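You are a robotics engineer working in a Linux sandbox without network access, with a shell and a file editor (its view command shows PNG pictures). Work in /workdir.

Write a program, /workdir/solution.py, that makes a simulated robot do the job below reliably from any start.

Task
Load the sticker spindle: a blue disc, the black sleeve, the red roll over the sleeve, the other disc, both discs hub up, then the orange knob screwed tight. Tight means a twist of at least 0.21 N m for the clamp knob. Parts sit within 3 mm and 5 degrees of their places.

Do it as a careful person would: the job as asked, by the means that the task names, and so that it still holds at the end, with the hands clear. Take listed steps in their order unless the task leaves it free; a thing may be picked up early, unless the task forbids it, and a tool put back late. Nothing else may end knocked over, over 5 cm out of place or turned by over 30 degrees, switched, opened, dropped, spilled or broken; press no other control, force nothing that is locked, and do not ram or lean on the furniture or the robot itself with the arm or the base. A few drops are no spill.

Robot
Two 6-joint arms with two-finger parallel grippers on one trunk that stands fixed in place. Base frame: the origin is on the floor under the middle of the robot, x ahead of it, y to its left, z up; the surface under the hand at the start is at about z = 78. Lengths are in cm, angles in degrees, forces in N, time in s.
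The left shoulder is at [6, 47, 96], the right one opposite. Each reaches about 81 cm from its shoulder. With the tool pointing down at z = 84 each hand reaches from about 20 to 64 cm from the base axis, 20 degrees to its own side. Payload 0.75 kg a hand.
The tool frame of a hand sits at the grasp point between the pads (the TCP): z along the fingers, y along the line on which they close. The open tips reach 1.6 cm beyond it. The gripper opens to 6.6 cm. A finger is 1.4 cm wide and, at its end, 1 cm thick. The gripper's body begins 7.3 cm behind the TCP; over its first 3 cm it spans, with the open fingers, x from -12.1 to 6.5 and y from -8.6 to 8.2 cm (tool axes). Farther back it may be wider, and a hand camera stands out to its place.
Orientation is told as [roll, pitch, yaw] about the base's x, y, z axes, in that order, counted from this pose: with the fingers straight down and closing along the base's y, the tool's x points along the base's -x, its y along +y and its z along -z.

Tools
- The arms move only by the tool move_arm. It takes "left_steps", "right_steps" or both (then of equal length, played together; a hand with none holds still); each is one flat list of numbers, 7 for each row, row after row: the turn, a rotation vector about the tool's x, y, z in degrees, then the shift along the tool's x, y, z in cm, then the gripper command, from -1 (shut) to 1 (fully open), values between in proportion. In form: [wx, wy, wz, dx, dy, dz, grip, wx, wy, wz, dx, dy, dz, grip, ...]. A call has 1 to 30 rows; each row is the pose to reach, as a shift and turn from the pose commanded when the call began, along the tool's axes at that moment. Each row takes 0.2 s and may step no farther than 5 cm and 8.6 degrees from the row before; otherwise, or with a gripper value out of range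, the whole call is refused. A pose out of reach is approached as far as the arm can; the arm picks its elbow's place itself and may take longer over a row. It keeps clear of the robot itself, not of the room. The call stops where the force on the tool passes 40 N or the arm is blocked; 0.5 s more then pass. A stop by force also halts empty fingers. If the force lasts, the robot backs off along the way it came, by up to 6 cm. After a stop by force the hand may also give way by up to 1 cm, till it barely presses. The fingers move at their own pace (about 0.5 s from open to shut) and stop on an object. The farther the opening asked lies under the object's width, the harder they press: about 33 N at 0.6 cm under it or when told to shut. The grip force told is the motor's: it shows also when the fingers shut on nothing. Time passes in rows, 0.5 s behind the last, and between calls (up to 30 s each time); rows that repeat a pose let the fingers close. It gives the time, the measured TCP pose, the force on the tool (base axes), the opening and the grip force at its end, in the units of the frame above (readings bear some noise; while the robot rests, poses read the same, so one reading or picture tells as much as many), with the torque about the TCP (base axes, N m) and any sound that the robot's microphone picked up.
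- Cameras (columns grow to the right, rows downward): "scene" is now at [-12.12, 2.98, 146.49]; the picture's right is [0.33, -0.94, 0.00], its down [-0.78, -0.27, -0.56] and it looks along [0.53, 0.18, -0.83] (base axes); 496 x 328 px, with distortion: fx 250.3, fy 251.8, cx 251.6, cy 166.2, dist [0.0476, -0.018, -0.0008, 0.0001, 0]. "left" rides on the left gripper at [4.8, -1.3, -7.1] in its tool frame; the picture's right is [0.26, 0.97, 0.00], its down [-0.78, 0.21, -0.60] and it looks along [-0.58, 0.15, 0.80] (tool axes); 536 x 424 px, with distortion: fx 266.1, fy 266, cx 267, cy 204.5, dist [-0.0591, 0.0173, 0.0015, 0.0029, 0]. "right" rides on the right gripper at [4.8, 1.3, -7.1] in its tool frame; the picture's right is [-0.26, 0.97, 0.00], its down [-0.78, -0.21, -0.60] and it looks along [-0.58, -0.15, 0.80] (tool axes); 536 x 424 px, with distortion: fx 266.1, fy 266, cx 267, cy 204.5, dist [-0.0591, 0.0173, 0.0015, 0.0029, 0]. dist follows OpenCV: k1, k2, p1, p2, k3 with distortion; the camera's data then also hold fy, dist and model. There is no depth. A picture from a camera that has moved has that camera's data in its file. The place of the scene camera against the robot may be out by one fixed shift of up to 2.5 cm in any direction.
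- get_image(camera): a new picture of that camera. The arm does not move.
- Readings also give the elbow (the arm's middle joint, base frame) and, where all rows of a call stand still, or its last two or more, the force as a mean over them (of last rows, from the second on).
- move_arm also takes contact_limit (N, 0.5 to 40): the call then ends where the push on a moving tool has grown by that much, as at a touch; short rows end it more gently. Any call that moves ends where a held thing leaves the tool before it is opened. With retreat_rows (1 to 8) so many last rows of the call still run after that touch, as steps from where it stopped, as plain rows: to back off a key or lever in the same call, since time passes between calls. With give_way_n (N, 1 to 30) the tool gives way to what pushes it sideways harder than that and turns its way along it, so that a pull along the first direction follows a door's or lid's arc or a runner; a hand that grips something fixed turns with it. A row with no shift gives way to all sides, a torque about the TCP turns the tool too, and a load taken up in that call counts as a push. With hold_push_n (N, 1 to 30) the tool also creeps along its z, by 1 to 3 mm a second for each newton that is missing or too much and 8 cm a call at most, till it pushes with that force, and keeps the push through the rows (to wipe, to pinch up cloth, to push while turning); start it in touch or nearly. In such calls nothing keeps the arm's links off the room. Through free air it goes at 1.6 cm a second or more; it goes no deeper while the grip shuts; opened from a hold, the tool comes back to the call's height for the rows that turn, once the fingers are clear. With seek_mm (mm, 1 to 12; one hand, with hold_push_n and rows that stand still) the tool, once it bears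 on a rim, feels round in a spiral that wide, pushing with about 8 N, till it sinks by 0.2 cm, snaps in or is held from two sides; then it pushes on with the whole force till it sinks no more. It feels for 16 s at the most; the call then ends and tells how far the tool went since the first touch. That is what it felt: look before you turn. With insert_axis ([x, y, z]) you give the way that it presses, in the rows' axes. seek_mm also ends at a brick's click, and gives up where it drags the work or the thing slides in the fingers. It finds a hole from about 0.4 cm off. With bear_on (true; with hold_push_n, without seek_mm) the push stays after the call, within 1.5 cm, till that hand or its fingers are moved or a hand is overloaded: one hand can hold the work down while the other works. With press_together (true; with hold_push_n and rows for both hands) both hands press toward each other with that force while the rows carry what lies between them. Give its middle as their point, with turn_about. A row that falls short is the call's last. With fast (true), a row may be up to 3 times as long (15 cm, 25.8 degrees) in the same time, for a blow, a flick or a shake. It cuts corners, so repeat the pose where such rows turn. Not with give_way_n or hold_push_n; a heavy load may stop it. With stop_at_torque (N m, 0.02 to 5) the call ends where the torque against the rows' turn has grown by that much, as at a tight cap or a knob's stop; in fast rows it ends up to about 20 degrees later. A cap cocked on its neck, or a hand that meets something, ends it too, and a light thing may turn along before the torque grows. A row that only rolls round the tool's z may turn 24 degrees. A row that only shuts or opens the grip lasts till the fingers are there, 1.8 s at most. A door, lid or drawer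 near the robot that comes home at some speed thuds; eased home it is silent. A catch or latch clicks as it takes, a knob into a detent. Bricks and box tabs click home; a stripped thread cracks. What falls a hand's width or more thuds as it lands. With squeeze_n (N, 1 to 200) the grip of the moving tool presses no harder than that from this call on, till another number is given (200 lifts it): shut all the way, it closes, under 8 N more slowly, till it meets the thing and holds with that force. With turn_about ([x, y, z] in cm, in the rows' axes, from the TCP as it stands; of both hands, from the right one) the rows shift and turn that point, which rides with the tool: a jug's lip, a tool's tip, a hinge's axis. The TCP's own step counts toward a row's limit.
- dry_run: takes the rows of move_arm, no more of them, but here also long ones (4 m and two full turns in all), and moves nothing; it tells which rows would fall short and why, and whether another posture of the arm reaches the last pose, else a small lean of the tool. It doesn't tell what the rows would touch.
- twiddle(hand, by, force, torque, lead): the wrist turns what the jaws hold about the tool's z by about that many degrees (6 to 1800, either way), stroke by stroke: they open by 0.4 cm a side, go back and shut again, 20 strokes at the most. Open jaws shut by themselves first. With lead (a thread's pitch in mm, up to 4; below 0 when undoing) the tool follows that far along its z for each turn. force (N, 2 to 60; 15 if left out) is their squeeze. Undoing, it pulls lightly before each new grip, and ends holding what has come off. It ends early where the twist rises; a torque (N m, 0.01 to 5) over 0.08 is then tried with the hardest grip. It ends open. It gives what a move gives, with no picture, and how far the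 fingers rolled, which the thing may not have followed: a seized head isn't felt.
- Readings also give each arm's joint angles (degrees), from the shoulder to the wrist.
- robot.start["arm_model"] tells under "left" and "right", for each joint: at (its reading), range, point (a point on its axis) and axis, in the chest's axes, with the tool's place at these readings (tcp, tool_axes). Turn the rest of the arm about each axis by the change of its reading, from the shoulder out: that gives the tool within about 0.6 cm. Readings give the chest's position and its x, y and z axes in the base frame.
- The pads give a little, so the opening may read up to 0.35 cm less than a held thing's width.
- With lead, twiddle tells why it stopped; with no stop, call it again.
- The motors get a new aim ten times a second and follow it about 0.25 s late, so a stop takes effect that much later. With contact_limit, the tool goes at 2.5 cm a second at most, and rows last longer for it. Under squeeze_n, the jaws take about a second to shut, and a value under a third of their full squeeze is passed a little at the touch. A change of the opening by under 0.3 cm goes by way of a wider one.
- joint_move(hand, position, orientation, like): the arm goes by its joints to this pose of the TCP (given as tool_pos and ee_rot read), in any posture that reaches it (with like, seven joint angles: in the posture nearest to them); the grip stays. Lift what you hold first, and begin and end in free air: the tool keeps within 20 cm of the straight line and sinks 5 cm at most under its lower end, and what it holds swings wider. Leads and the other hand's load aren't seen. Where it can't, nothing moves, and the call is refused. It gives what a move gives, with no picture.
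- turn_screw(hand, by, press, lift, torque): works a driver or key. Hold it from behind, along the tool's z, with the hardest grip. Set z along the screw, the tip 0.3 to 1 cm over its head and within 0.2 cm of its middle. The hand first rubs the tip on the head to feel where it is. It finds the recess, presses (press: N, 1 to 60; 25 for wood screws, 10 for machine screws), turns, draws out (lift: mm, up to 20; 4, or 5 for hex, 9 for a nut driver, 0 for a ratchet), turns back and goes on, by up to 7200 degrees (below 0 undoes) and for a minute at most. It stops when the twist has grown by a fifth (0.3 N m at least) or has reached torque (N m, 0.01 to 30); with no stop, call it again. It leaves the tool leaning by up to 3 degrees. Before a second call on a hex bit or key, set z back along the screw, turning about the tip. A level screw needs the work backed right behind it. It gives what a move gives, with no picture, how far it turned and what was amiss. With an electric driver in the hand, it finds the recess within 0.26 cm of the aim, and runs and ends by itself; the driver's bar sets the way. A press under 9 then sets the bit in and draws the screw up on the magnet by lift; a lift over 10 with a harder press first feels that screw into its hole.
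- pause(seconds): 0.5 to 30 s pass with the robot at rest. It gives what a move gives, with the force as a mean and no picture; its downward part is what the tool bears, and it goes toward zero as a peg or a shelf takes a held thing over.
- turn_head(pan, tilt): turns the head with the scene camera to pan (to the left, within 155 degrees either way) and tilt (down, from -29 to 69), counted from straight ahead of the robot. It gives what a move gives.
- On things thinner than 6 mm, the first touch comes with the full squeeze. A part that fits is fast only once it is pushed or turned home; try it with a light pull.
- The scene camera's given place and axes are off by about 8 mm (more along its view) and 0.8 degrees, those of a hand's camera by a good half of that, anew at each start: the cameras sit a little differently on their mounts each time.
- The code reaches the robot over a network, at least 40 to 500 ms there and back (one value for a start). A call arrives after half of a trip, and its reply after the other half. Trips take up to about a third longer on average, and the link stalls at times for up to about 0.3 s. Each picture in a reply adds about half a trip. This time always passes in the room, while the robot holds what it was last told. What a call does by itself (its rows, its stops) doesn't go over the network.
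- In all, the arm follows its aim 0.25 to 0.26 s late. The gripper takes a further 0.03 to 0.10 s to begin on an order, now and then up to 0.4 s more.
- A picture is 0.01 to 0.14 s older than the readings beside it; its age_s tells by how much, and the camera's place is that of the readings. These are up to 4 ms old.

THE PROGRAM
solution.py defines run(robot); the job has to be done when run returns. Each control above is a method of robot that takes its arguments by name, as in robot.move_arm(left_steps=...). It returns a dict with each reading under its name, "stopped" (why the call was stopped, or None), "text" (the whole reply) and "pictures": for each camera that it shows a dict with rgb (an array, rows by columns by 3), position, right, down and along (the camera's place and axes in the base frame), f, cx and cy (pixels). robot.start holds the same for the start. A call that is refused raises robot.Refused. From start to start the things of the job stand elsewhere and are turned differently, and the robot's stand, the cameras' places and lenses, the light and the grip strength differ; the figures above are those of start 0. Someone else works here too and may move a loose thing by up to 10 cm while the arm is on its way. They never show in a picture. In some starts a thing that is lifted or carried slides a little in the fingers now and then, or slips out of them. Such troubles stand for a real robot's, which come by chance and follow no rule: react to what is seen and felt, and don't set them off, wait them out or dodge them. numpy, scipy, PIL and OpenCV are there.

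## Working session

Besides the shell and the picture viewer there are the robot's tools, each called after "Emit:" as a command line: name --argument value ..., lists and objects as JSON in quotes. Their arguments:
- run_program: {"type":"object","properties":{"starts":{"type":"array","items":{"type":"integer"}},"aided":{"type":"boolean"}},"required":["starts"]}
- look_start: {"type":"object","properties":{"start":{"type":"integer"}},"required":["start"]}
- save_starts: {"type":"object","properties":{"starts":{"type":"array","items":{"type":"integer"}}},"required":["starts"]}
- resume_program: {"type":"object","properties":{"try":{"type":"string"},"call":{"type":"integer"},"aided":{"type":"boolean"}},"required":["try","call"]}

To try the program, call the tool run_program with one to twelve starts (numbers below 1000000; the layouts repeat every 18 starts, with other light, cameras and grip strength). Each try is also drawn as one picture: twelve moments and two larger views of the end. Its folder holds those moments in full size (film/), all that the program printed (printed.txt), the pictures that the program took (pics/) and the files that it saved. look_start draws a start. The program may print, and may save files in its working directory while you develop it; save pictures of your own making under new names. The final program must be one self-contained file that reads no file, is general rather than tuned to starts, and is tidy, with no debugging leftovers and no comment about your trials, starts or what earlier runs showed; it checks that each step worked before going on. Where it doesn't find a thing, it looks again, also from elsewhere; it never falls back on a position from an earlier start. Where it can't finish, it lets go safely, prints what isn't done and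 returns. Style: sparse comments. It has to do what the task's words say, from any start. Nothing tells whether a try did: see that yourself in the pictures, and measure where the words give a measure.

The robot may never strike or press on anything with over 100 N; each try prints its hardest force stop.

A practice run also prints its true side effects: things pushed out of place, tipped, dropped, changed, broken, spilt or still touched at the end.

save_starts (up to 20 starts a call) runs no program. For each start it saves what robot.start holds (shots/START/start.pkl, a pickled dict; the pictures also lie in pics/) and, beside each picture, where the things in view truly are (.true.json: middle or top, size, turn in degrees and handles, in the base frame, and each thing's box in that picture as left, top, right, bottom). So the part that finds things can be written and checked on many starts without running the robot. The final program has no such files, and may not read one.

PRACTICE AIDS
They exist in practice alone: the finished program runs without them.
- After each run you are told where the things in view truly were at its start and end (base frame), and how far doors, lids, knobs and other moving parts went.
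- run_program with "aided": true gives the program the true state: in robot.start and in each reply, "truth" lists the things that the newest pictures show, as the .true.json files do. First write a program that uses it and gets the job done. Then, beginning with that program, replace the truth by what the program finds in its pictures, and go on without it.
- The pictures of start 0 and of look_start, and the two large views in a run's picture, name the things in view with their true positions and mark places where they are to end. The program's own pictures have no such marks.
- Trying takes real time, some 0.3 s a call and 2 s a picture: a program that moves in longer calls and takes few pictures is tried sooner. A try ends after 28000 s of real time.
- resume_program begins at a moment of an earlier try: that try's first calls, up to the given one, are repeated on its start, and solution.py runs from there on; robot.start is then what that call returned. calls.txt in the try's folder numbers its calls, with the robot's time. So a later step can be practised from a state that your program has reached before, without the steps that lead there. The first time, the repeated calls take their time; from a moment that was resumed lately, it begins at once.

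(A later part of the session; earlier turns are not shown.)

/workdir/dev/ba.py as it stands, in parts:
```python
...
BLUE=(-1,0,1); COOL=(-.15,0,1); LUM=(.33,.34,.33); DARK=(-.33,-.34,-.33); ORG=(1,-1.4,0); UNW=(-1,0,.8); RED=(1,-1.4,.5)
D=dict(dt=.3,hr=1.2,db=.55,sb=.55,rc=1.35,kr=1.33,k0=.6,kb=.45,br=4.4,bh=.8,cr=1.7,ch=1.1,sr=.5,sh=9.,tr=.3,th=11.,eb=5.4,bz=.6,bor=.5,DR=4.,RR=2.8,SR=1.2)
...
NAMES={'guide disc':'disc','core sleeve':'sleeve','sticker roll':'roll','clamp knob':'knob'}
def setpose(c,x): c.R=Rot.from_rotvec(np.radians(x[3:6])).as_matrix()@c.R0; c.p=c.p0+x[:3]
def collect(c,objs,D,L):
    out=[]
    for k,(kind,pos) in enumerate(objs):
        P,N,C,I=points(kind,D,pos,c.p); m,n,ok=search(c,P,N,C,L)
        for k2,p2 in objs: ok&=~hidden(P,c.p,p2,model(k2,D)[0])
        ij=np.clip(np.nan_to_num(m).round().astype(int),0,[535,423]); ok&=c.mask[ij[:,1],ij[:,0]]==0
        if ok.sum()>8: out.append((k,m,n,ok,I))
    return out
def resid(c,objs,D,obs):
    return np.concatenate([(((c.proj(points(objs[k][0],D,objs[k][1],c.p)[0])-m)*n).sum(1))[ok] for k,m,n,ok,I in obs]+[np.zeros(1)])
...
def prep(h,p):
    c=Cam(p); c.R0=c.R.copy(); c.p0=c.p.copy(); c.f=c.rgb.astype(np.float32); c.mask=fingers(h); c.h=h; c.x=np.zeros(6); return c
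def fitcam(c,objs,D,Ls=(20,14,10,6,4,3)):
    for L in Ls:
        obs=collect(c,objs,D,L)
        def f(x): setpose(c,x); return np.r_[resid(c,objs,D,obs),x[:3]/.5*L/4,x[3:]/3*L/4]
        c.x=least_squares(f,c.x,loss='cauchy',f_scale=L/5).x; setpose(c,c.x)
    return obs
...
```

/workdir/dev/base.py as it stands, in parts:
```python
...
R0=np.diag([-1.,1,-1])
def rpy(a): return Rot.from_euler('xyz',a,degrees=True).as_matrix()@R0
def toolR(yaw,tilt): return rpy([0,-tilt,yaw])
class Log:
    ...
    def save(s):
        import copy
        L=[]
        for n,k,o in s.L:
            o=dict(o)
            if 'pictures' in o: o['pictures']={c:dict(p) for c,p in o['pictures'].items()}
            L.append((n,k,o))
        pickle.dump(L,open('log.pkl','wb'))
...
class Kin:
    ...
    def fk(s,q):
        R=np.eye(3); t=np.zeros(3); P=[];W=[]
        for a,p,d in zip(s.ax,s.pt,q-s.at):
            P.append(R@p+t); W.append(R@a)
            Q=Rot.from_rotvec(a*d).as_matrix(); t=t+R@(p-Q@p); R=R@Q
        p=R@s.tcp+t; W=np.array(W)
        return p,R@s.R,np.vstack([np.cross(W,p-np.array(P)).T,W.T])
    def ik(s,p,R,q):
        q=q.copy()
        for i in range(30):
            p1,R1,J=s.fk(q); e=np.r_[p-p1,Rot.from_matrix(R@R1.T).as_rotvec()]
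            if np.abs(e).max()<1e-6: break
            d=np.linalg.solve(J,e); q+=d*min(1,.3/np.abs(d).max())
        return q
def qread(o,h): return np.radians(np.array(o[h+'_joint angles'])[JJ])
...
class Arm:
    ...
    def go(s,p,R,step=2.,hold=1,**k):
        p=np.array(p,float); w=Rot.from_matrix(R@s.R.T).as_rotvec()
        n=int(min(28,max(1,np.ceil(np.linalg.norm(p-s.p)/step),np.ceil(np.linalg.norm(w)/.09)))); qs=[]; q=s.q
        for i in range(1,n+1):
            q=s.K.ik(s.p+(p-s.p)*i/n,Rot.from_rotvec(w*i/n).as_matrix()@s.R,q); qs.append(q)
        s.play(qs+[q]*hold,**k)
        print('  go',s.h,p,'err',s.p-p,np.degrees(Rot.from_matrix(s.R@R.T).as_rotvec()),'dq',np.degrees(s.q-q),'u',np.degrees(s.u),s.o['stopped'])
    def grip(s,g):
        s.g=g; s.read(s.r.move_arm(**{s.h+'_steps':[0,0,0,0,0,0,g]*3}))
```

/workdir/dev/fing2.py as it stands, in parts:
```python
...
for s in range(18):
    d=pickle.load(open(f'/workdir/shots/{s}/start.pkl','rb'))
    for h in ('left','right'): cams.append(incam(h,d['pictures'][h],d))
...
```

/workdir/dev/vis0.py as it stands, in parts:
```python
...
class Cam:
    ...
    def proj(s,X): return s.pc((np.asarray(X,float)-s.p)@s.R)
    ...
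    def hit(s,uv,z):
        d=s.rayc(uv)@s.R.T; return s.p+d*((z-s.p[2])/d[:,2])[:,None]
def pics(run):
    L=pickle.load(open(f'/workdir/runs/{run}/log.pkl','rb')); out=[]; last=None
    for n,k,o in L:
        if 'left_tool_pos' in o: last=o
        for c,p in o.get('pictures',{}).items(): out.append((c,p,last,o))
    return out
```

View /workdir/dev/z.png

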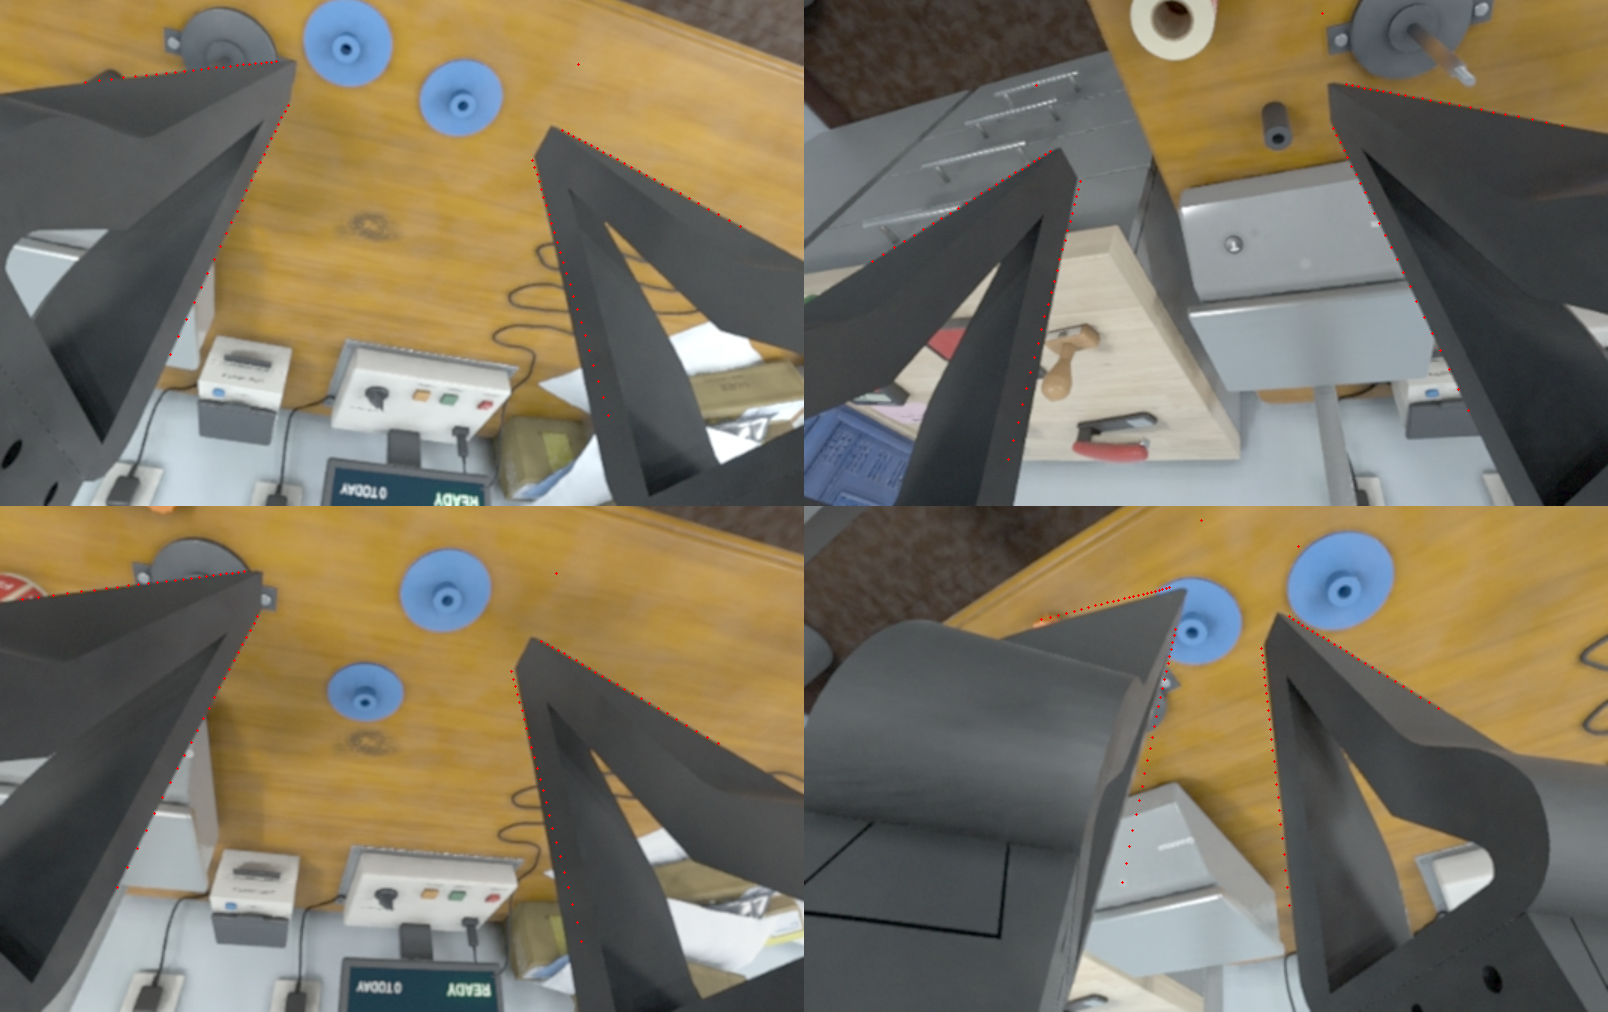

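```bash
cd /workdir; cat > dev/e4.py <<'E'
def run(robot):
    r=Log(robot)
    try:
        L=Arm(r,'left'); Rr=Arm(r,'right')
        def view(A,p,yaw,tilt,n=1,pic=True):
            for i in range(n): A.go(p,toolR(yaw,tilt))
            if pic: r.get_image(camera=A.h)
        T=robot.start['truth']; first=abs([t for t in T if t['name']=='clamp knob'][0]['centre'][0]-32.7)<.2
        for A,B,sg in ((L,Rr,1),(Rr,L,-1)):
            view(B,[22,-26*sg,106],40*sg,0,pic=False)
            P=[39,3*sg+2,96] if first else [36,2*sg,96]
            for yaw in (30,-10,-50,-90,-130): view(A,P,yaw*sg,0)
            view(A,P,-50*sg,20)
            view(A,[34,7,93],-30*sg,0,pic=False)
            for g in (.7,.35,-.15,-.3,1):
                A.grip(g); r.get_image(camera=A.h)
        if first:
            view(Rr,[32,-12,98],0,0,pic=False)
            view(L,[32,12,104],-90,53)
            view(Rr,[32,-12,98],90,0,pic=False); r.get_image(camera='left')
            view(Rr,[32,-12,98],-45,0,pic=False); r.get_image(camera='left')
    finally: r.save()
E
cat dev/base.py dev/e4.py | sed "s/^        print('  go'/        if s.o['stopped']: print('  go'/" > solution.py
```

```text
(no output)
```

Emit:
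run_program --starts '[0,3]' --aided true

```text
start 0: the program ran to its end; ended at 89 s after 55 calls; force stops 0; side effects: none; picture: runs/006_start0/film.png
truly, at the start (base frame, cm): guide disc middle [40.4, 24.9, 78.9], turned -178.0 degrees; core sleeve middle [47.8, -9.0, 80.2], turned 129.0 degrees; sticker roll middle [36.0, -14.3, 80.8], turned 6.0 degrees; guide disc middle [38.1, 13.0, 78.9], turned -90.0 degrees; clamp knob middle [32.7, 2.1, 78.9], turned 161.0 degrees; parcel scale tare button middle [57.6, -15.0, 84.4], slid to -0.0 (shut 0.0, open 0.2); parcel scale middle [69.5, -9.0, 97.0], turned -90.0 degrees; rubber stamp middle [66.0, -36.0, 90.9], turned -80.0 degrees
truly, at the end (base frame, cm): guide disc middle [40.4, 24.9, 78.9], turned -178.0 degrees; core sleeve middle [47.8, -9.0, 80.2], turned 129.0 degrees; sticker roll middle [36.0, -14.3, 80.8], turned 6.0 degrees; guide disc middle [38.1, 13.0, 78.9], turned -90.0 degrees; clamp knob middle [32.7, 2.1, 78.9], turned 161.0 degrees; parcel scale tare button middle [57.6, -15.0, 84.4], slid to -0.0 (shut 0.0, open 0.2); parcel scale middle [69.5, -9.0, 97.0], turned -90.0 degrees; rubber stamp middle [66.0, -36.0, 90.9], turned -80.0 degrees
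truly, parts that move: parcel scale tare button slides from 0 (shut) to 2 (open) mm: -0 at the start, -0 to -0 on the way, -0 at the end

start 3: the program ran to its end; ended at 77 s after 48 calls; force stops 0; side effects: none; picture: runs/006_start3/film.png
truly, at the start (base frame, cm): guide disc middle [34.1, 11.9, 78.9], turned -85.0 degrees; core sleeve middle [51.3, 7.3, 80.2], turned 89.0 degrees; sticker roll middle [35.0, -16.0, 80.8], turned -152.0 degrees; guide disc middle [46.5, 15.8, 78.9], turned -167.0 degrees; clamp knob middle [27.0, -6.6, 78.9], turned 104.0 degrees; parcel scale tare button middle [52.6, -20.0, 84.4], slid to -0.0 (shut 0.0, open 0.2); parcel scale middle [64.5, -14.0, 97.0], turned -90.0 degrees; rubber stamp middle [61.0, -41.0, 90.9], turned -80.0 degrees
truly, at the end (base frame, cm): guide disc middle [34.1, 11.9, 78.9], turned -85.0 degrees; core sleeve middle [51.3, 7.3, 80.2], turned 89.0 degrees; sticker roll middle [35.0, -16.0, 80.8], turned -152.0 degrees; guide disc middle [46.5, 15.8, 78.9], turned -167.0 degrees; clamp knob middle [27.0, -6.6, 78.9], turned 104.0 degrees; parcel scale tare button middle [52.6, -20.0, 84.4], slid to -0.0 (shut 0.0, open 0.2); parcel scale middle [64.5, -14.0, 97.0], turned -90.0 degrees
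truly, parts that move: parcel scale tare button slides from 0 (shut) to 2 (open) mm: -0 at the start, -0 to -0 on the way, -0 at the end
```

```bash
cd /workdir; python3 - <<'E'
import sys; sys.path.insert(0,'dev')
from vis0 import *
P=pics('006_start0')[-3:]; ims=[]
for h,p,l,o in P:
    c=Cam(p); im=cv2.resize((255*(c.rgb/255.)**.6).astype(np.uint8),None,fx=1.8,fy=1.8)[...,::-1].copy()
    R=Rot.from_euler('xyz',l['right_ee_rot'],degrees=True).as_matrix()@np.diag([-1.,1,-1]); t=np.array(l['right_tool_pos'])
    ax=0 if abs(l['right_ee_rot'][2])<60 else 1
    for a in range(-12,13,2):
        for z in range(-16,3,2):
            v=np.array([0,0,z*1.]); v[ax]=a
            u=c.proj(t+R@v); cv2.circle(im,tuple(((u+.5)*1.8).astype(int)),3 if a==0 and z==0 else 1,(0,0,255) if a>=0 else (0,255,0),-1)
    ims.append(im[::-1,::-1][50:,130:830])
cv2.imwrite('dev/z.png',np.hstack(ims))
E
```

```text
(no output)
```

View /workdir/dev/z.png

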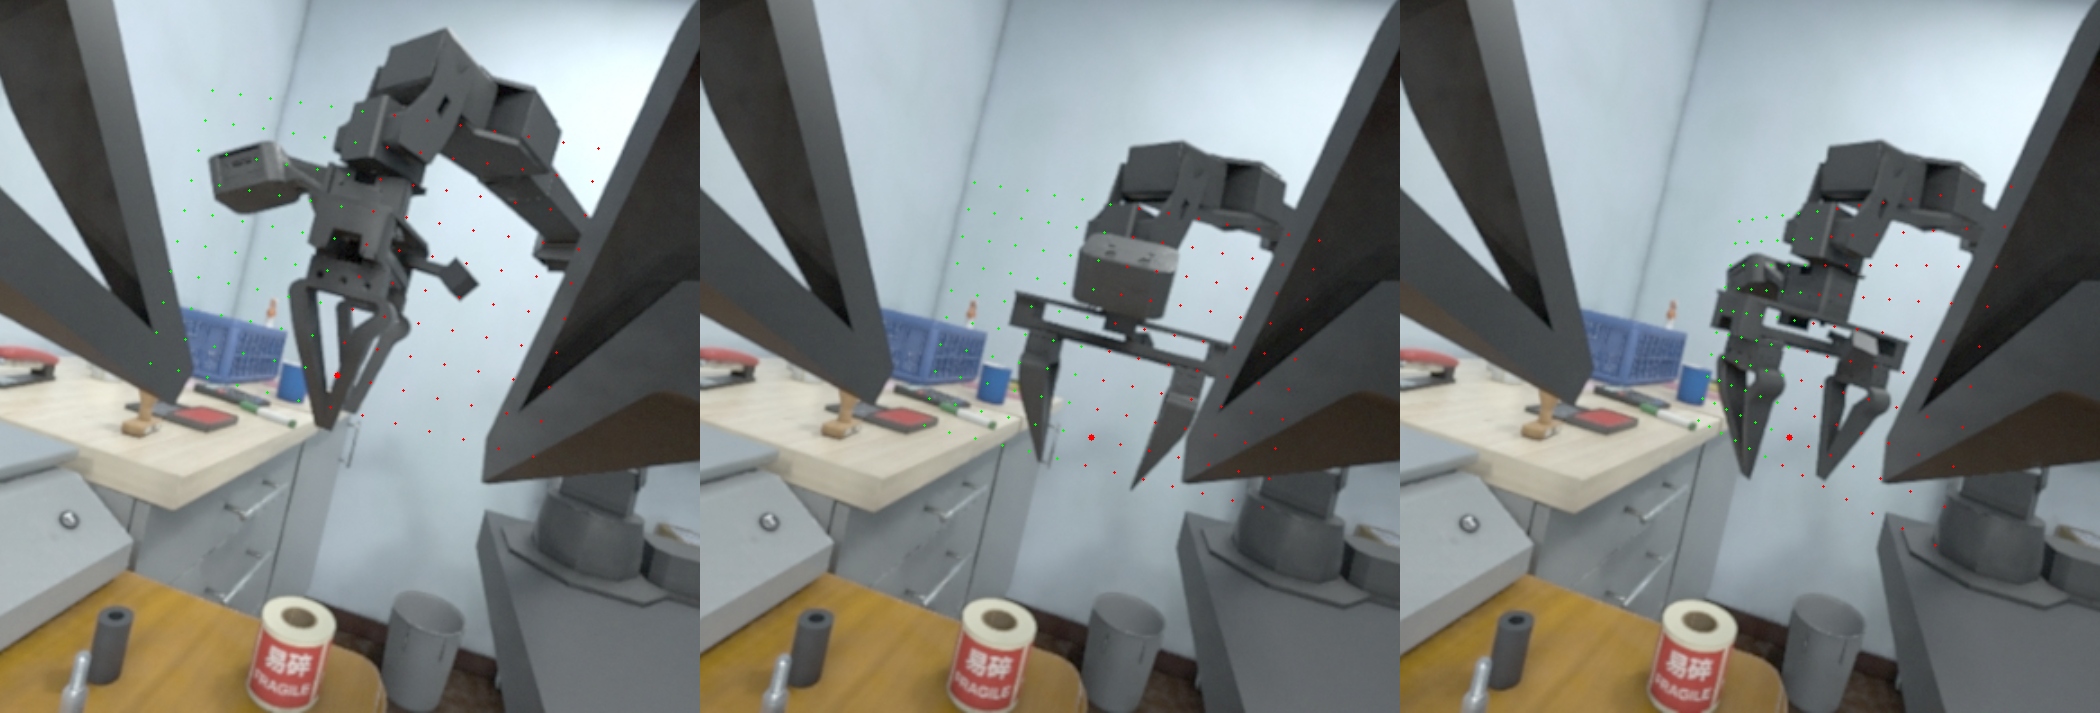

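```bash
cd /workdir; cat > dev/ba2.py <<'E'
import ba
from ba import *
D.update(dt=.36,hr=1.21,db=.53,sb=.52,rc=1.41,kr=1.35,k0=.66,kb=.46,br=4.4,bh=.75,cr=1.79,ch=1.3,sr=.47,sh=9.,tr=.29,th=10.7,dh=1.8,shh=4.4,rh=5.6,kh=1.8)
for k in ('eb','bz','bor','sh'): D.pop(k)
def model(kind,D):
    if kind=='disc': return [(D['DR'],0,D['dt']),(D['hr'],0,D['dh'])],[('far',D['DR'],D['dt'],BLUE),('near',D['DR'],0,BLUE),('all',D['db'],D['dh'],DARK),('near',D['hr'],D['dh'],LUM)]
    if kind=='sleeve': return [(D['SR'],0,D['shh'])],[('far',D['SR'],D['shh'],UNW),('near',D['SR'],0,UNW),('side',D['SR'],(.2,4.2),UNW),('all',D['sb'],D['shh'],DARK)]
    if kind=='roll': return [(D['RR'],0,D['rh'])],[('all',D['RR'],D['rh'],(0,.5,.5)),('all',D['rc'],D['rh'],DARK)]
    if kind=='knob': return [(D['kr'],D['k0'],D['kh'])],[('far',D['kr'],D['kh'],ORG),('near',D['kr'],D['k0'],ORG),('all',D['kb'],D['kh'],(-.6,1,0))]
    if kind=='base': return [(D['br'],0,D['bh']),(D['sr'],0,9),(D['tr'],0,D['th'])],[('far',D['br'],D['bh'],COOL),('near',D['br'],0,COOL),('near',D['cr'],D['ch'],LUM),('side',D['sr'],(6,8.3),COOL),('side',D['tr'],(9.6,D['th']-.2),COOL),('far',D['tr']*.8,D['th'],COOL)]
ba.model=model
def solve(runs,base,free=True):
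    P=sum([pics(r) for r in runs],[]); T=P[0][3]['truth']
    objs=[(NAMES[t['name']],np.array(t['centre'][:2]+[78.])) for t in T if t['name'] in NAMES]+[('base',np.array(base+[78.]))]
    tp=np.array([o[1][:2] for o in objs[:-1]]).ravel(); cams=[]; prev={}
    for h,p,last,o in P:
        if h=='scene' or last[h+'_finger_gap']<6 or last[h+'_ee_rot'][1]<-45: continue
        c=prep(h,p); c.last=last; c.pic=p
        if h in prev: c.x=prev[h].copy(); setpose(c,c.x)
        fitcam(c,objs,D); cams.append(c); prev[h]=c.x
    keys=list(D) if free else []; nd=len(keys); no=2*len(objs); ng=nd+no
    G=np.r_[[D[k] for k in keys],np.array([o[1][:2] for o in objs]).ravel()]; G0=G.copy()
    def un(G): return {**D,**dict(zip(keys,G[:nd]))},[(o[0],np.r_[G[nd+2*i:nd+2*i+2],78]) for i,o in enumerate(objs)]
    for it in range(3):
        Dn,ob=un(G); O=[collect(c,ob,Dn,4 if it else 6) for c in cams]
        for _ in range(2):
            n=ng+6*len(cams); H=np.zeros((n,n)); g=np.zeros(n); R=[]
            for i,c in enumerate(cams):
                def one(z): setpose(c,z[ng:]); Dn,ob=un(z[:ng]); return np.r_[resid(c,ob,Dn,O[i]),z[ng:ng+3]/3,z[ng+3:]/15]
                z=np.r_[G,c.x]; r=one(z); J=np.array([(one(z+1e-4*e)-r)/1e-4 for e in np.eye(ng+6)]).T; w=1/(1+(r/.6)**2)
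                ix=np.r_[0:ng,ng+6*i:ng+6*i+6]; H[np.ix_(ix,ix)]+=J.T@(J*w[:,None]); g[ix]+=J.T@(r*w); R.append(r)
            W=np.r_[np.full(nd,.1),np.full(no-2,3e4),0,0]; H[:ng,:ng]+=np.diag(W); g[:ng]+=W*(G-G0)
            d=-np.linalg.solve(H,g); G=G+d[:ng]
            for i,c in enumerate(cams): c.x=c.x+d[ng+6*i:][:6]; setpose(c,c.x)
    Dn,ob=un(G); print({k:round(float(v),3) for k,v in Dn.items()},ob,np.median(abs(np.concatenate(R))))
    for c,r in zip(cams,R): c.n=len(r)
    return cams,ob,Dn
if __name__=='__main__':
    a=solve(['006_start0','005_start0'],[42.25,2.5]); D.update(a[2])
    c=Cam(pics('006_start3')[0][1]); print(c.hit([[257,166]],78.8))
    b=solve(['006_start3'],[36.5,-3.],True)
    pickle.dump((a,b),open('/workdir/dev/ba2.pkl','wb'))
    for cams,_,_ in (a,b):
        for c in cams[:16]: print(c.h,c.last[c.h+'_tool_pos'],c.last[c.h+'_ee_rot'],c.x,c.n)
E
cd dev; time python3 ba2.py
```

```text
{'dt': 0.221, 'hr': 1.205, 'db': 0.526, 'sb': 0.515, 'rc': 1.409, 'kr': 1.36, 'k0': 0.592, 'kb': 0.47, 'br': 4.403, 'bh': 0.696, 'cr': 1.782, 'ch': 1.219, 'sr': 0.492, 'tr': 0.289, 'th': 10.582, 'DR': 4.024, 'RR': 2.816, 'SR': 1.176, 'dh': 1.623, 'shh': 4.33, 'rh': 5.543, 'kh': 1.603} [('disc', array([40.39, 24.9 , 78.  ])), ('sleeve', array([47.8, -9. , 78. ])), ('roll', array([ 36. , -14.3,  78. ])), ('disc', array([38.12, 12.99, 78.  ])), ('knob', array([32.69,  2.1 , 78.  ])), ('base', array([42.24,  2.49, 78.  ]))] 0.1554661389293162
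[[35.41 -2.42 78.8 ]]
{'dt': 0.218, 'hr': 1.2, 'db': 0.521, 'sb': 0.519, 'rc': 1.414, 'kr': 1.353, 'k0': 0.665, 'kb': 0.448, 'br': 4.4, 'bh': 0.768, 'cr': 1.744, 'ch': 1.124, 'sr': 0.483, 'tr': 0.26, 'th': 10.241, 'DR': 4.031, 'RR': 2.819, 'SR': 1.185, 'dh': 1.623, 'shh': 4.32, 'rh': 5.557, 'kh': 1.66} [('disc', array([34.11, 11.89, 78.  ])), ('sleeve', array([51.3,  7.3, 78. ])), ('roll', array([ 35., -16.,  78.])), ('disc', array([46.5, 15.8, 78. ])), ('knob', array([26.99, -6.6 , 78.  ])), ('base', array([37.18, -2.55, 78.  ]))] 0.20753240933140685
right [33.88, -10.24, 104.18] [-0.6, 0.5, 0.1] [-0.12  0.3  -0.85 -3.08 -1.78 -0.44] 369
left [31.27, 16.67, 107.45] [0.5, 0.5, 0.0] [ 0.2  -0.45  0.4  -1.23  1.62  1.01] 366
left [39.03, 5.09, 95.49] [0.4, 0.0, 29.9] [ 0.33 -0.35  0.22 -1.02  1.13  1.32] 342
left [38.92, 4.84, 96.31] [-0.1, 0.1, -9.9] [-0.03 -0.47  0.23 -1.11  1.18  1.24] 426
left [39.06, 4.92, 96.26] [0.0, -0.2, -49.9] [-0.43 -0.21  0.1  -1.3   1.11  1.23] 352
left [39.1, 5.05, 95.82] [0.2, 0.2, -89.8] [-0.63  0.07 -0.01 -1.27  1.03  1.24] 410
left [38.89, 4.79, 96.23] [0.2, -0.1, -130.5] [-0.53  0.46 -0.09 -1.36  1.15  1.16] 367
left [38.96, 5.11, 95.72] [0.3, -19.7, -50.4] [-0.57 -0.19  0.18 -1.33  1.23  1.78] 249
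left [33.89, 6.79, 92.95] [-0.2, -0.2, -30.1] [-0.29 -0.41  0.13 -1.01  1.06  1.74] 478
right [38.94, -1.08, 95.24] [-1.4, 0.1, -30.0] [-0.01  0.48 -0.96 -3.28 -1.63 -1.05] 259
right [39.12, -0.89, 94.61] [-0.7, 0.7, 10.1] [-0.37  0.38 -0.79 -3.1  -1.76 -0.89] 341
right [38.83, -1.09, 96.19] [0.1, 0.1, 50.2] [-0.39  0.01 -0.61 -2.79 -1.56 -0.8 ] 269
right [39.09, -1.11, 96.5] [-0.4, -0.1, 89.9] [-0.37 -0.29 -0.44 -2.69 -1.46 -0.93] 507
right [38.82, -1.01, 95.74] [0.4, -0.2, 130.2] [-0.13 -0.48 -0.3  -2.73 -1.47 -0.82] 332
right [38.86, -1.18, 95.86] [-0.2, -19.9, 50.1] [-0.2  -0.04 -0.79 -2.49 -1.44  0.22] 318
right [32.5, 4.66, 91.03] [-0.6, 0.8, 30.1] [-0.39  0.17 -0.54 -3.11 -1.69 -0.9 ] 237
right [33.18, -12.37, 104.2] [-0.6, 0.4, 0.1] [-0.03 -0.01 -0.81  0.34 -0.32 -0.62] 346
left [31.56, 16.09, 104.34] [0.5, 0.4, -0.1] [-0.62 -0.53 -0.06 -0.6  -3.63 -2.81] 429
left [36.11, 1.97, 95.52] [0.8, -0.3, 29.8] [-0.68 -0.94  0.08 -0.79 -3.37 -2.47] 422
left [36.07, 1.96, 95.03] [0.6, 0.6, -9.9] [-0.92 -0.88 -0.1  -0.86 -3.72 -2.6 ] 407
left [35.75, 2.08, 95.83] [0.0, 0.8, -50.2] [-1.17 -0.71 -0.32 -1.17 -4.29 -2.57] 400
left [35.98, 1.96, 96.19] [0.1, -0.4, -89.7] [-0.74 -0.96  0.25 -0.54 -3.07 -2.41] 296
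left [36.13, 1.77, 96.7] [0.6, 0.0, -130.3] [-1.   -0.89  0.54 -0.47 -3.7  -2.29] 269
left [35.91, 2.29, 95.75] [0.1, -20.1, -50.4] [-1.46 -0.25 -0.38 -1.83 -5.52 -3.2 ] 216
left [33.93, 7.03, 93.1] [-0.2, -0.1, -29.4] [-0.97 -0.72 -0.26 -0.86 -3.96 -3.16] 372
right [35.77, -1.98, 95.67] [-1.2, 0.3, -29.5] [-0.63  0.36 -0.97 -0.54 -1.37 -0.64] 227
right [36.04, -1.89, 95.3] [-0.5, 0.3, 9.7] [-0.26  0.2  -0.73 -0.09 -0.71 -0.66] 355
right [35.91, -2.23, 95.71] [0.1, 0.9, 50.0] [-0.57  0.14 -0.98  0.17 -1.75 -0.58] 353
right [36.11, -1.91, 96.56] [-0.6, -0.7, 90.3] [-0.26  0.11 -0.86  0.75 -1.07 -0.71] 374
right [35.8, -2.2, 95.92] [0.6, 0.1, 130.3] [-0.31  0.24 -0.67  0.62 -1.05 -0.74] 457
right [35.97, -2.23, 96.05] [-0.4, -20.2, 50.2] [-0.17  0.49 -0.45 -0.19 -0.67 -0.82] 372
right [32.68, 4.91, 92.29] [0.0, 0.0, 30.3] [-0.27  0.45 -0.75 -0.34 -0.88 -0.8 ] 409/workdir/dev/ba.py:63: RuntimeWarning: invalid value encountered in cast
  ij=np.clip(np.nan_to_num(m).round().astype(int),0,[535,423]); ok&=c.mask[ij[:,1],ij[:,0]]==0

real	2m4.287s
user	2m24.904s
sys	0m1.418s
```

```bash
cd /workdir; python3 - <<'E'
import sys; sys.path.insert(0,'dev')
from vis0 import *
import matplotlib
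E
python3 - <<'E'
import sys; sys.path.insert(0,'/workdir/dev')
from vis0 import *
tiles=[]
for s in range(18):
    d=pickle.load(open(f'/workdir/shots/{s}/start.pkl','rb')); c=Cam(d['pictures']['scene'])
    X,Y=np.meshgrid(np.arange(70,15,-.2),np.arange(45,-40,-.2),indexing='ij')
    uv=c.proj(np.stack([X,Y,X*0+78.5],-1)).astype(np.float32)
    im=cv2.remap(c.rgb,uv[...,0],uv[...,1],cv2.INTER_CUBIC)
    for x in range(20,70,10):
        for y in range(-30,50,10): cv2.circle(im,(int((45-y)*5),int((70-x)*5)),1 if y else 2,(255,255,0),-1)
    cv2.putText(im,str(s),(5,20),0,0.7,(255,255,0),2); tiles.append(im)
tiles+= [im*0]*2
cv2.imwrite('/workdir/dev/z.png',np.vstack([np.hstack(tiles[i:i+4]) for i in range(0,20,4)])[...,::-1])
E
```

```text
Traceback (most recent call last):
  File "<stdin>", line 3, in <module>
ModuleNotFoundError: No module named 'matplotlib'
```

View /workdir/dev/z.png

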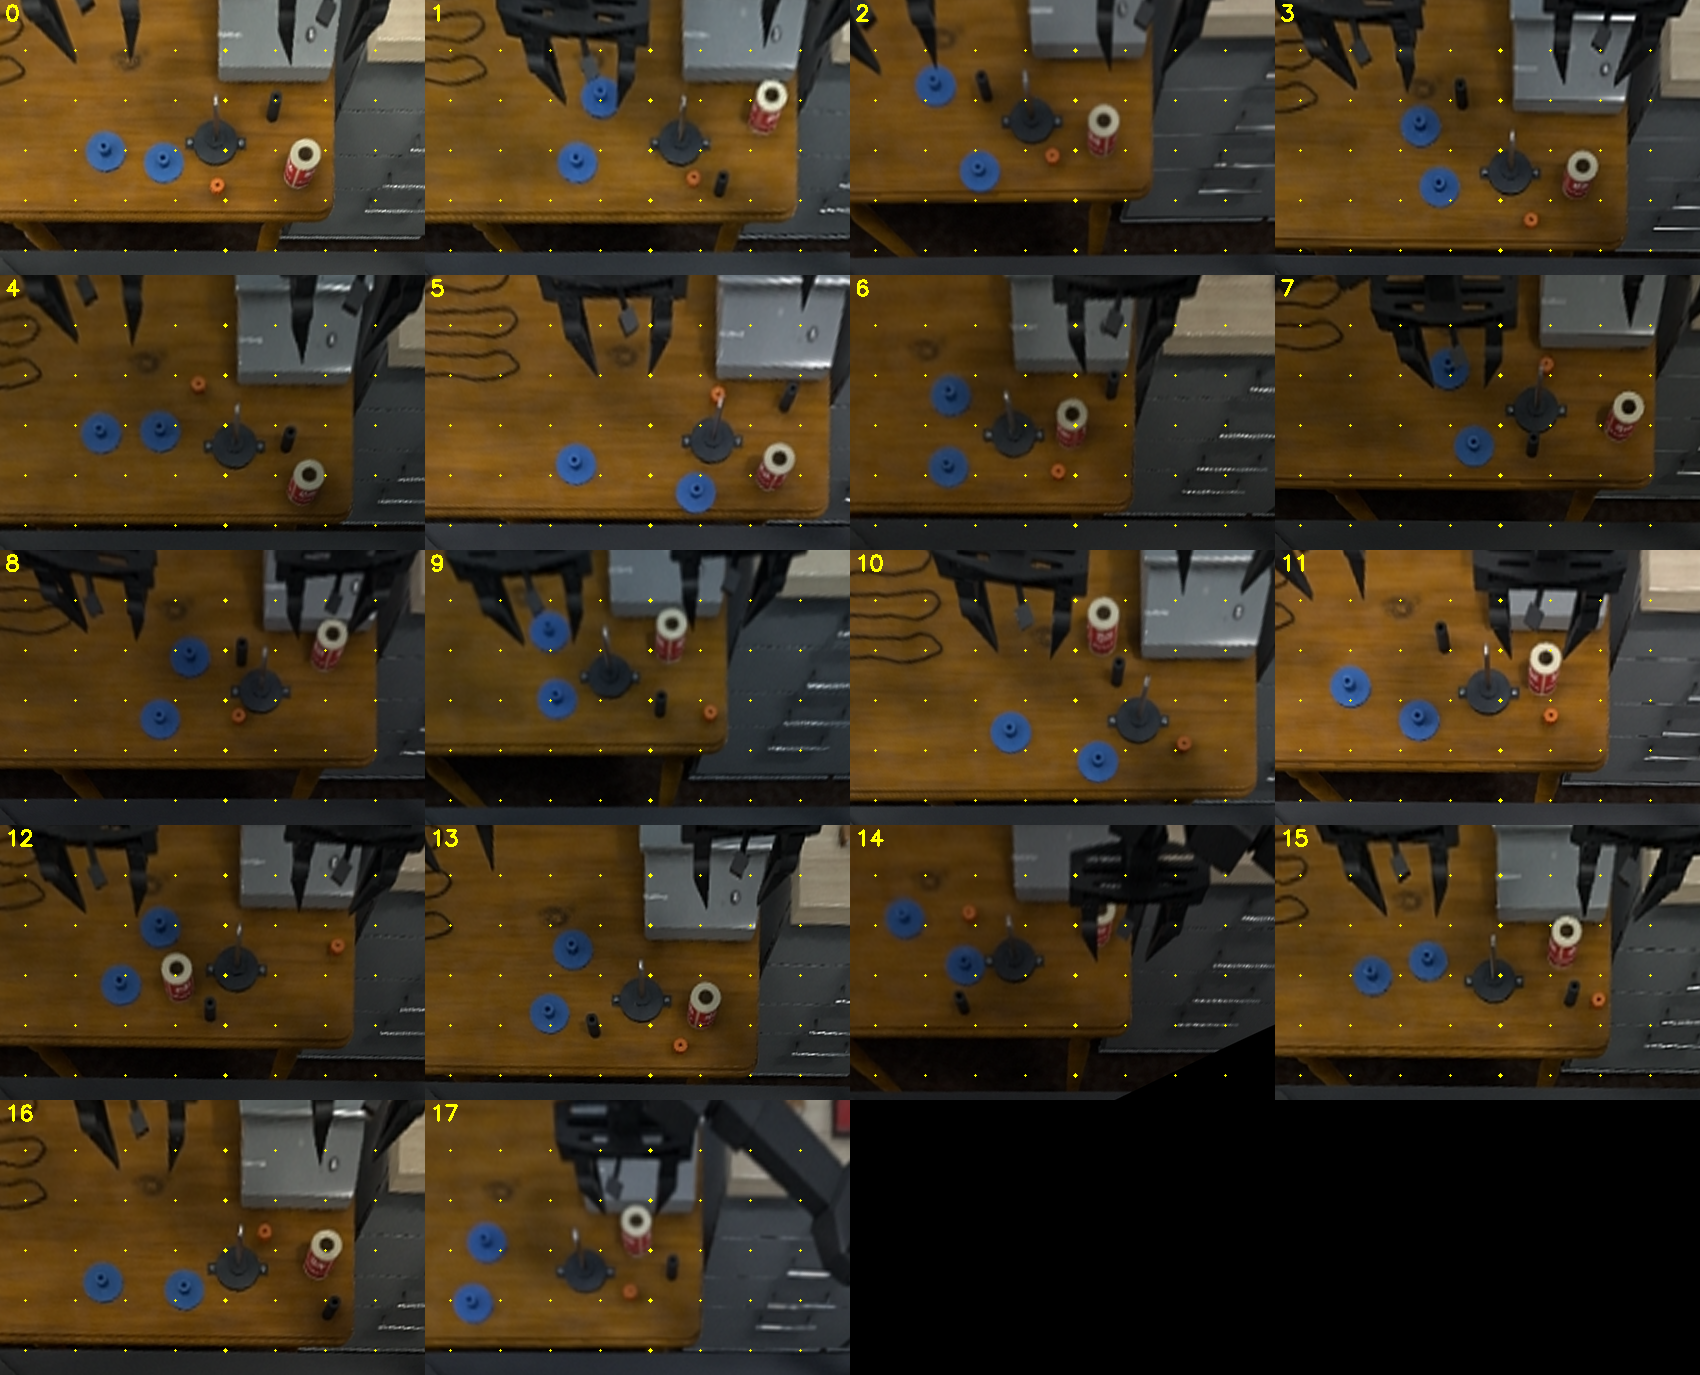

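```bash
cd /workdir; cat > dev/kinfit.py <<'E'
from ba2 import *
import base
from base import Kin,qread,rpy
a,b=pickle.load(open('/workdir/dev/ba2.pkl','rb'))
cams,ob,Dn=a
st=pickle.load(open('/workdir/runs/006_start0/log.pkl','rb'))[0][2]
for h in ('left','right'):
    K=Kin(st,h); c0=Cam(st['pictures'][h]); Rt=rpy(st[h+'_ee_rot']); mp=Rt.T@(c0.p-st[h+'_tool_pos']); mR=Rt.T@c0.R
    C=[c for c in cams if c.h==h]
    for c in C:
        R=c.R0@mR.T; c.q=K.ik(c.p0-R@mp,R,qread(c.last,h)); O=collect(c,ob,Dn,4); x=c.x.copy()
        def f(x): setpose(c,x); return resid(c,ob,Dn,O)
        r=f(x); J=np.array([(f(x+1e-4*e)-r)/1e-4 for e in np.eye(6)]).T; f(x); w=1/(1+(r/.6)**2)
        c.W=np.linalg.cholesky(np.linalg.inv(np.linalg.inv(J.T@(J*w[:,None]))*2**2+np.diag([.02**2]*3+[.05**2]*3)).astype(float)).T
    for flex in (0,1):
        def pred(c,z):
            J=K.fk(c.q)[2]; p,R,_=K.fk(c.q+np.radians(z[:6]+flex*np.r_[0,z[12]*J[2,1],z[13]*J[2,2],0,z[14]*J[2,4],0]/50))
            return p+R@(mp+z[6:9]),R@Rot.from_rotvec(np.radians(z[9:12])).as_matrix()@mR
        def err(c,z): p,R=pred(c,z); return np.r_[p-c.p,np.degrees(Rot.from_matrix(R@c.R.T).as_rotvec())]
        s=least_squares(lambda z:np.concatenate([c.W@err(c,z) for c in C]+[z[:6]/3,z[6:9]/.5,z[9:12]/.5,z[12:]/3]),np.zeros(15),loss='soft_l1',f_scale=2)
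        print(h,flex,s.x,s.cost)
        if not flex or h=='right':
          for c in C:
            p,R=pred(c,s.x); X=np.r_[c.last[h+'_tool_pos'][:2],80]; loc=c.R.T@(X-c.p)
            print('   ',c.last[h+'_tool_pos'],c.last[h+'_ee_rot'],err(c,s.x),'table',p+R@loc-X,round(float(np.linalg.norm(c.W@err(c,s.x))),1))
E
cd dev; python3 kinfit.py 2>&1 | grep -v Warn | cut -c1-150 | head -62
```

```text
left 0 [-0.6  -0.04  0.37  1.88 -0.3   0.69  0.04 -0.46 -0.22 -0.09 -0.23  0.02  0.    0.    0.  ] 39.17021402492279
    [31.27, 16.67, 107.45] [0.5, 0.5, 0.0] [-0.21 -0.1  -0.18  0.16 -0.4   0.12] table [ 0.03  0.01 -0.14] 2.0
    [39.03, 5.09, 95.49] [0.4, 0.0, 29.9] [ 0.06 -0.04  0.02  0.08  0.21 -0.05] table [-0.02 -0.02  0.01] 1.4
    [38.92, 4.84, 96.31] [-0.1, 0.1, -9.9] [ 0.04  0.01 -0.    0.04  0.07 -0.01] table [ 0.01  0.03 -0.01] 0.9
    [39.06, 4.92, 96.26] [0.0, -0.2, -49.9] [ 0.1  -0.05  0.04  0.04  0.16  0.01] table [ 0.04 -0.03  0.02] 1.7
    [39.1, 5.05, 95.82] [0.2, 0.2, -89.8] [ 0.16  0.03  0.04 -0.11  0.36  0.04] table [ 0.02 -0.02  0.03] 2.5
    [38.89, 4.79, 96.23] [0.2, -0.1, -130.5] [ 0.2   0.01  0.03 -0.02  0.43  0.09] table [0.03 0.   0.04] 3.4
    [38.96, 5.11, 95.72] [0.3, -19.7, -50.4] [ 0.13 -0.02 -0.07 -0.04  0.18 -0.09] table [ 0.06 -0.05 -0.09] 1.8
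    [33.89, 6.79, 92.95] [-0.2, -0.2, -30.1] [ 0.06 -0.01  0.06 -0.04  0.21 -0.05] table [-0.02 -0.02  0.04] 1.3
    [31.27, 16.67, 107.45] [0.5, 0.5, 0.0] [-0.21 -0.1  -0.18  0.16 -0.4   0.12] table [ 0.03  0.01 -0.14] 2.0
    [39.95, 4.98, 93.84] [0.1, 0.3, -50.0] [ 0.04 -0.02  0.03  0.06  0.13 -0.  ] table [-0.   -0.    0.02] 0.7
    [40.22, 4.93, 94.17] [0.1, -0.4, -50.0] [ 0.08 -0.03  0.04  0.03  0.13  0.01] table [ 0.03 -0.01  0.02] 1.3
    [40.11, 5.26, 93.99] [-0.1, 0.1, -50.0] [ 0.06 -0.02  0.03  0.05  0.17 -0.01] table [-0.   -0.    0.01] 0.8
    [39.92, 4.93, 94.04] [0.0, -0.1, -50.0] [ 0.1  -0.01  0.03  0.04  0.2  -0.  ] table [0.03 0.01 0.01] 1.4
    [40.06, 5.06, 93.28] [0.0, 0.2, -50.1] [ 0.06 -0.01  0.03  0.02  0.17 -0.01] table [-0.   -0.    0.01] 0.8
    [39.9, 5.0, 93.09] [-0.1, 0.2, -49.6] [0.03 0.01 0.03 0.02 0.07 0.  ] table [0.   0.01 0.03] 0.8
    [41.0, 2.86, 92.18] [-0.1, -10.6, -49.9] [ 0.05 -0.04  0.03  0.07  0.14  0.02] table [ 0.   -0.01  0.01] 0.8
    [40.99, 3.07, 93.03] [0.3, -9.9, -10.1] [ 0.03  0.    0.01 -0.02  0.13 -0.06] table [-0.01 -0.01 -0.01] 0.9
    [40.95, 3.05, 93.07] [0.0, -9.9, -90.1] [ 0.11  0.01  0.02 -0.01  0.3   0.08] table [0.02 0.01 0.01] 2.5
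    [39.96, 5.18, 91.82] [-0.2, -29.8, -50.1] [ 0.08 -0.08  0.05  0.14  0.32  0.02] table [-0.   -0.04  0.  ] 2.1
    [37.95, 13.03, 90.0] [0.5, 0.0, -49.9] [ 0.    0.02  0.    0.02  0.12 -0.06] table [-0.03  0.02 -0.01] 1.7
    [38.08, 13.07, 83.94] [0.4, 0.0, -49.9] [-0.02  0.01  0.   -0.01  0.09 -0.07] table [-0.04 -0.   -0.01] 1.9
    [37.96, 13.08, 84.03] [-0.3, -19.9, -49.6] [-0.02 -0.04 -0.01  0.    0.23 -0.01] table [-0.05 -0.04 -0.04] 3.2
    [33.05, 3.21, 91.88] [0.1, 0.0, -54.9] [ 0.11  0.07  0.09 -0.15  0.25 -0.13] table [0.02 0.   0.08] 2.1
    [32.8, 1.93, 84.05] [0.0, 0.1, -54.9] [ 0.03  0.06  0.02 -0.2   0.13 -0.15] table [-0.01  0.01  0.02] 2.0
    [32.64, 2.08, 93.19] [0.0, 0.8, -55.1] [ 0.1   0.1   0.04 -0.17  0.2  -0.11] table [0.02 0.03 0.03] 1.5
    [29.92, 20.22, 100.54] [0.0, -0.8, -45.3] [ 0.04  0.01 -0.02 -0.01  0.09 -0.03] table [-0.01  0.01 -0.03] 0.9
    [29.86, 20.38, 100.62] [0.1, -0.7, -45.4] [ 0.04  0.02  0.   -0.01  0.14 -0.03] table [-0.03  0.01 -0.01] 1.2
    [23.85, 24.03, 104.44] [-0.7, -1.3, -40.1] [ 0.06 -0.04  0.05  0.01  0.15  0.02] table [-0.02 -0.04  0.04] 0.8
left 1 [-0.61 -0.64  0.53  1.89 -0.43  0.67 -0.02 -0.48 -0.15 -0.14 -0.11  0.02 -0.36 -0.14  0.18] 32.92784872322818
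right 0 [ 0.6   0.92 -0.76 -2.86  1.29  0.9   0.2   0.35  0.16  0.25 -0.04  0.    0.    0.    0.  ] 68.13041017770848
    [33.88, -10.24, 104.18] [-0.6, 0.5, 0.1] [ 0.12  0.07  0.16 -0.04  0.3  -0.13] table [-0.04  0.04  0.13] 2.3
    [38.94, -1.08, 95.24] [-1.4, 0.1, -30.0] [ 0.05 -0.14  0.01  0.24  0.24  0.14] table [-0.03 -0.05 -0.02] 3.4
    [39.12, -0.89, 94.61] [-0.7, 0.7, 10.1] [ 0.09 -0.1  -0.04  0.05  0.2   0.05] table [ 0.02 -0.08 -0.06] 3.5
    [38.83, -1.09, 96.19] [0.1, 0.1, 50.2] [-0.06  0.04 -0.03 -0.14 -0.13 -0.08] table [-0.   -0.02 -0.02] 1.3
    [39.09, -1.11, 96.5] [-0.4, -0.1, 89.9] [-0.08  0.03 -0.02 -0.06 -0.24 -0.01] table [ 0.02  0.01 -0.02] 1.6
    [38.82, -1.01, 95.74] [0.4, -0.2, 130.2] [-0.11 -0.02 -0.07  0.12 -0.18 -0.05] table [-0.04  0.03 -0.06] 1.7
    [38.86, -1.18, 95.86] [-0.2, -19.9, 50.1] [-0.06  0.12  0.11 -0.23 -0.08 -0.2 ] table [-0.02  0.02  0.1 ] 3.2
    [32.5, 4.66, 91.03] [-0.6, 0.8, 30.1] [-0.01 -0.05 -0.26  0.35 -0.37  0.14] table [ 0.1   0.07 -0.22] 3.4
    [33.88, -10.24, 104.18] [-0.6, 0.5, 0.1] [ 0.12  0.07  0.16 -0.04  0.3  -0.13] table [-0.04  0.04  0.13] 2.3
    [23.97, -24.02, 104.19] [0.1, -0.6, 39.9] [-0.24 -0.05  0.22  0.03 -0.27  0.07] table [-0.1  -0.03  0.24] 3.9
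    [35.91, -14.29, 95.69] [0.2, 0.4, 44.8] [ 0.05 -0.07  0.01  0.16  0.11  0.06] table [ 0.   -0.    0.01] 0.7
    [36.09, -14.32, 88.75] [0.1, 0.2, 45.2] [-0.05 -0.01 -0.07  0.08 -0.13  0.09] table [-0.01  0.02 -0.06] 1.9
    [45.99, -9.14, 93.66] [0.1, 0.4, 45.3] [-0.09 -0.03  0.05 -0.31 -0.07 -0.23] table [-0.06 -0.16  0.05] 4.5
    [47.15, -8.96, 86.92] [0.0, 0.4, 45.2] [-0.24 -0.35  0.13  1.05 -0.02 -0.57] table [-0.21 -0.15  0.18] 7.7
    [39.9, -3.13, 92.84] [-0.4, -9.3, 50.4] [-0.06  0.08  0.03 -0.24 -0.1  -0.19] table [-0.02 -0.02  0.03] 2.0
    [37.87, -3.33, 91.69] [-0.6, -29.7, 50.5] [-0.09  0.08  0.14 -0.14 -0.05 -0.23] table [-0.06  0.02  0.14] 4.3
right 1 [ 0.64  2.   -2.03 -2.93  1.47  0.92  0.26  0.31  0.1   0.15 -0.18  0.01  0.76 -1.56  1.32] 48.281356517381845
    [33.88, -10.24, 104.18] [-0.6, 0.5, 0.1] [ 0.11  0.13  0.1  -0.15  0.23 -0.12] table [-0.02  0.04  0.08] 1.4
    [38.94, -1.08, 95.24] [-1.4, 0.1, -30.0] [-0.03 -0.11  0.03  0.19  0.04  0.14] table [-0.04 -0.03  0.02] 2.2
    [39.12, -0.89, 94.61] [-0.7, 0.7, 10.1] [ 0.03 -0.12 -0.01  0.11  0.05  0.05] table [ 0.01 -0.07 -0.02] 2.5
    [38.83, -1.09, 96.19] [0.1, 0.1, 50.2] [-0.08 -0.    0.01 -0.04 -0.17 -0.08] table [-0.01 -0.02  0.02] 1.3
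    [39.09, -1.11, 96.5] [-0.4, -0.1, 89.9] [-0.05 -0.    0.02  0.02 -0.17 -0.02] table [0.02 0.01 0.02] 1.4
    [38.82, -1.01, 95.74] [0.4, -0.2, 130.2] [-0.04 -0.01 -0.03  0.09 -0.03 -0.06] table [-0.02  0.03 -0.02] 1.1
    [38.86, -1.18, 95.86] [-0.2, -19.9, 50.1] [-0.06  0.09  0.03 -0.17 -0.09 -0.13] table [-0.02  0.02  0.03] 1.7
    [32.5, 4.66, 91.03] [-0.6, 0.8, 30.1] [-0.07 -0.1  -0.21  0.45 -0.49  0.15] table [ 0.08  0.06 -0.16] 3.0
    [33.88, -10.24, 104.18] [-0.6, 0.5, 0.1] [ 0.11  0.13  0.1  -0.15  0.23 -0.12] table [-0.02  0.04  0.08] 1.4
    [23.97, -24.02, 104.19] [0.1, -0.6, 39.9] [-0.14  0.05  0.17 -0.22 -0.07  0.09] table [-0.11 -0.06  0.16] 1.8
    [35.91, -14.29, 95.69] [0.2, 0.4, 44.8] [ 0.11 -0.04 -0.04  0.12  0.19  0.08] table [ 0.03  0.01 -0.05] 1.5
    [36.09, -14.32, 88.75] [0.1, 0.2, 45.2] [ 0.02  0.03 -0.11  0.09 -0.1   0.13] table [ 0.04  0.06 -0.1 ] 2.7
    [45.99, -9.14, 93.66] [0.1, 0.4, 45.3] [-0.09 -0.06  0.07 -0.24 -0.09 -0.23] table [-0.05 -0.16  0.07] 4.3
    [47.15, -8.96, 86.92] [0.0, 0.4, 45.2] [-0.23 -0.37  0.16  1.13 -0.05 -0.56] table [-0.2  -0.15  0.21] 7.6
```

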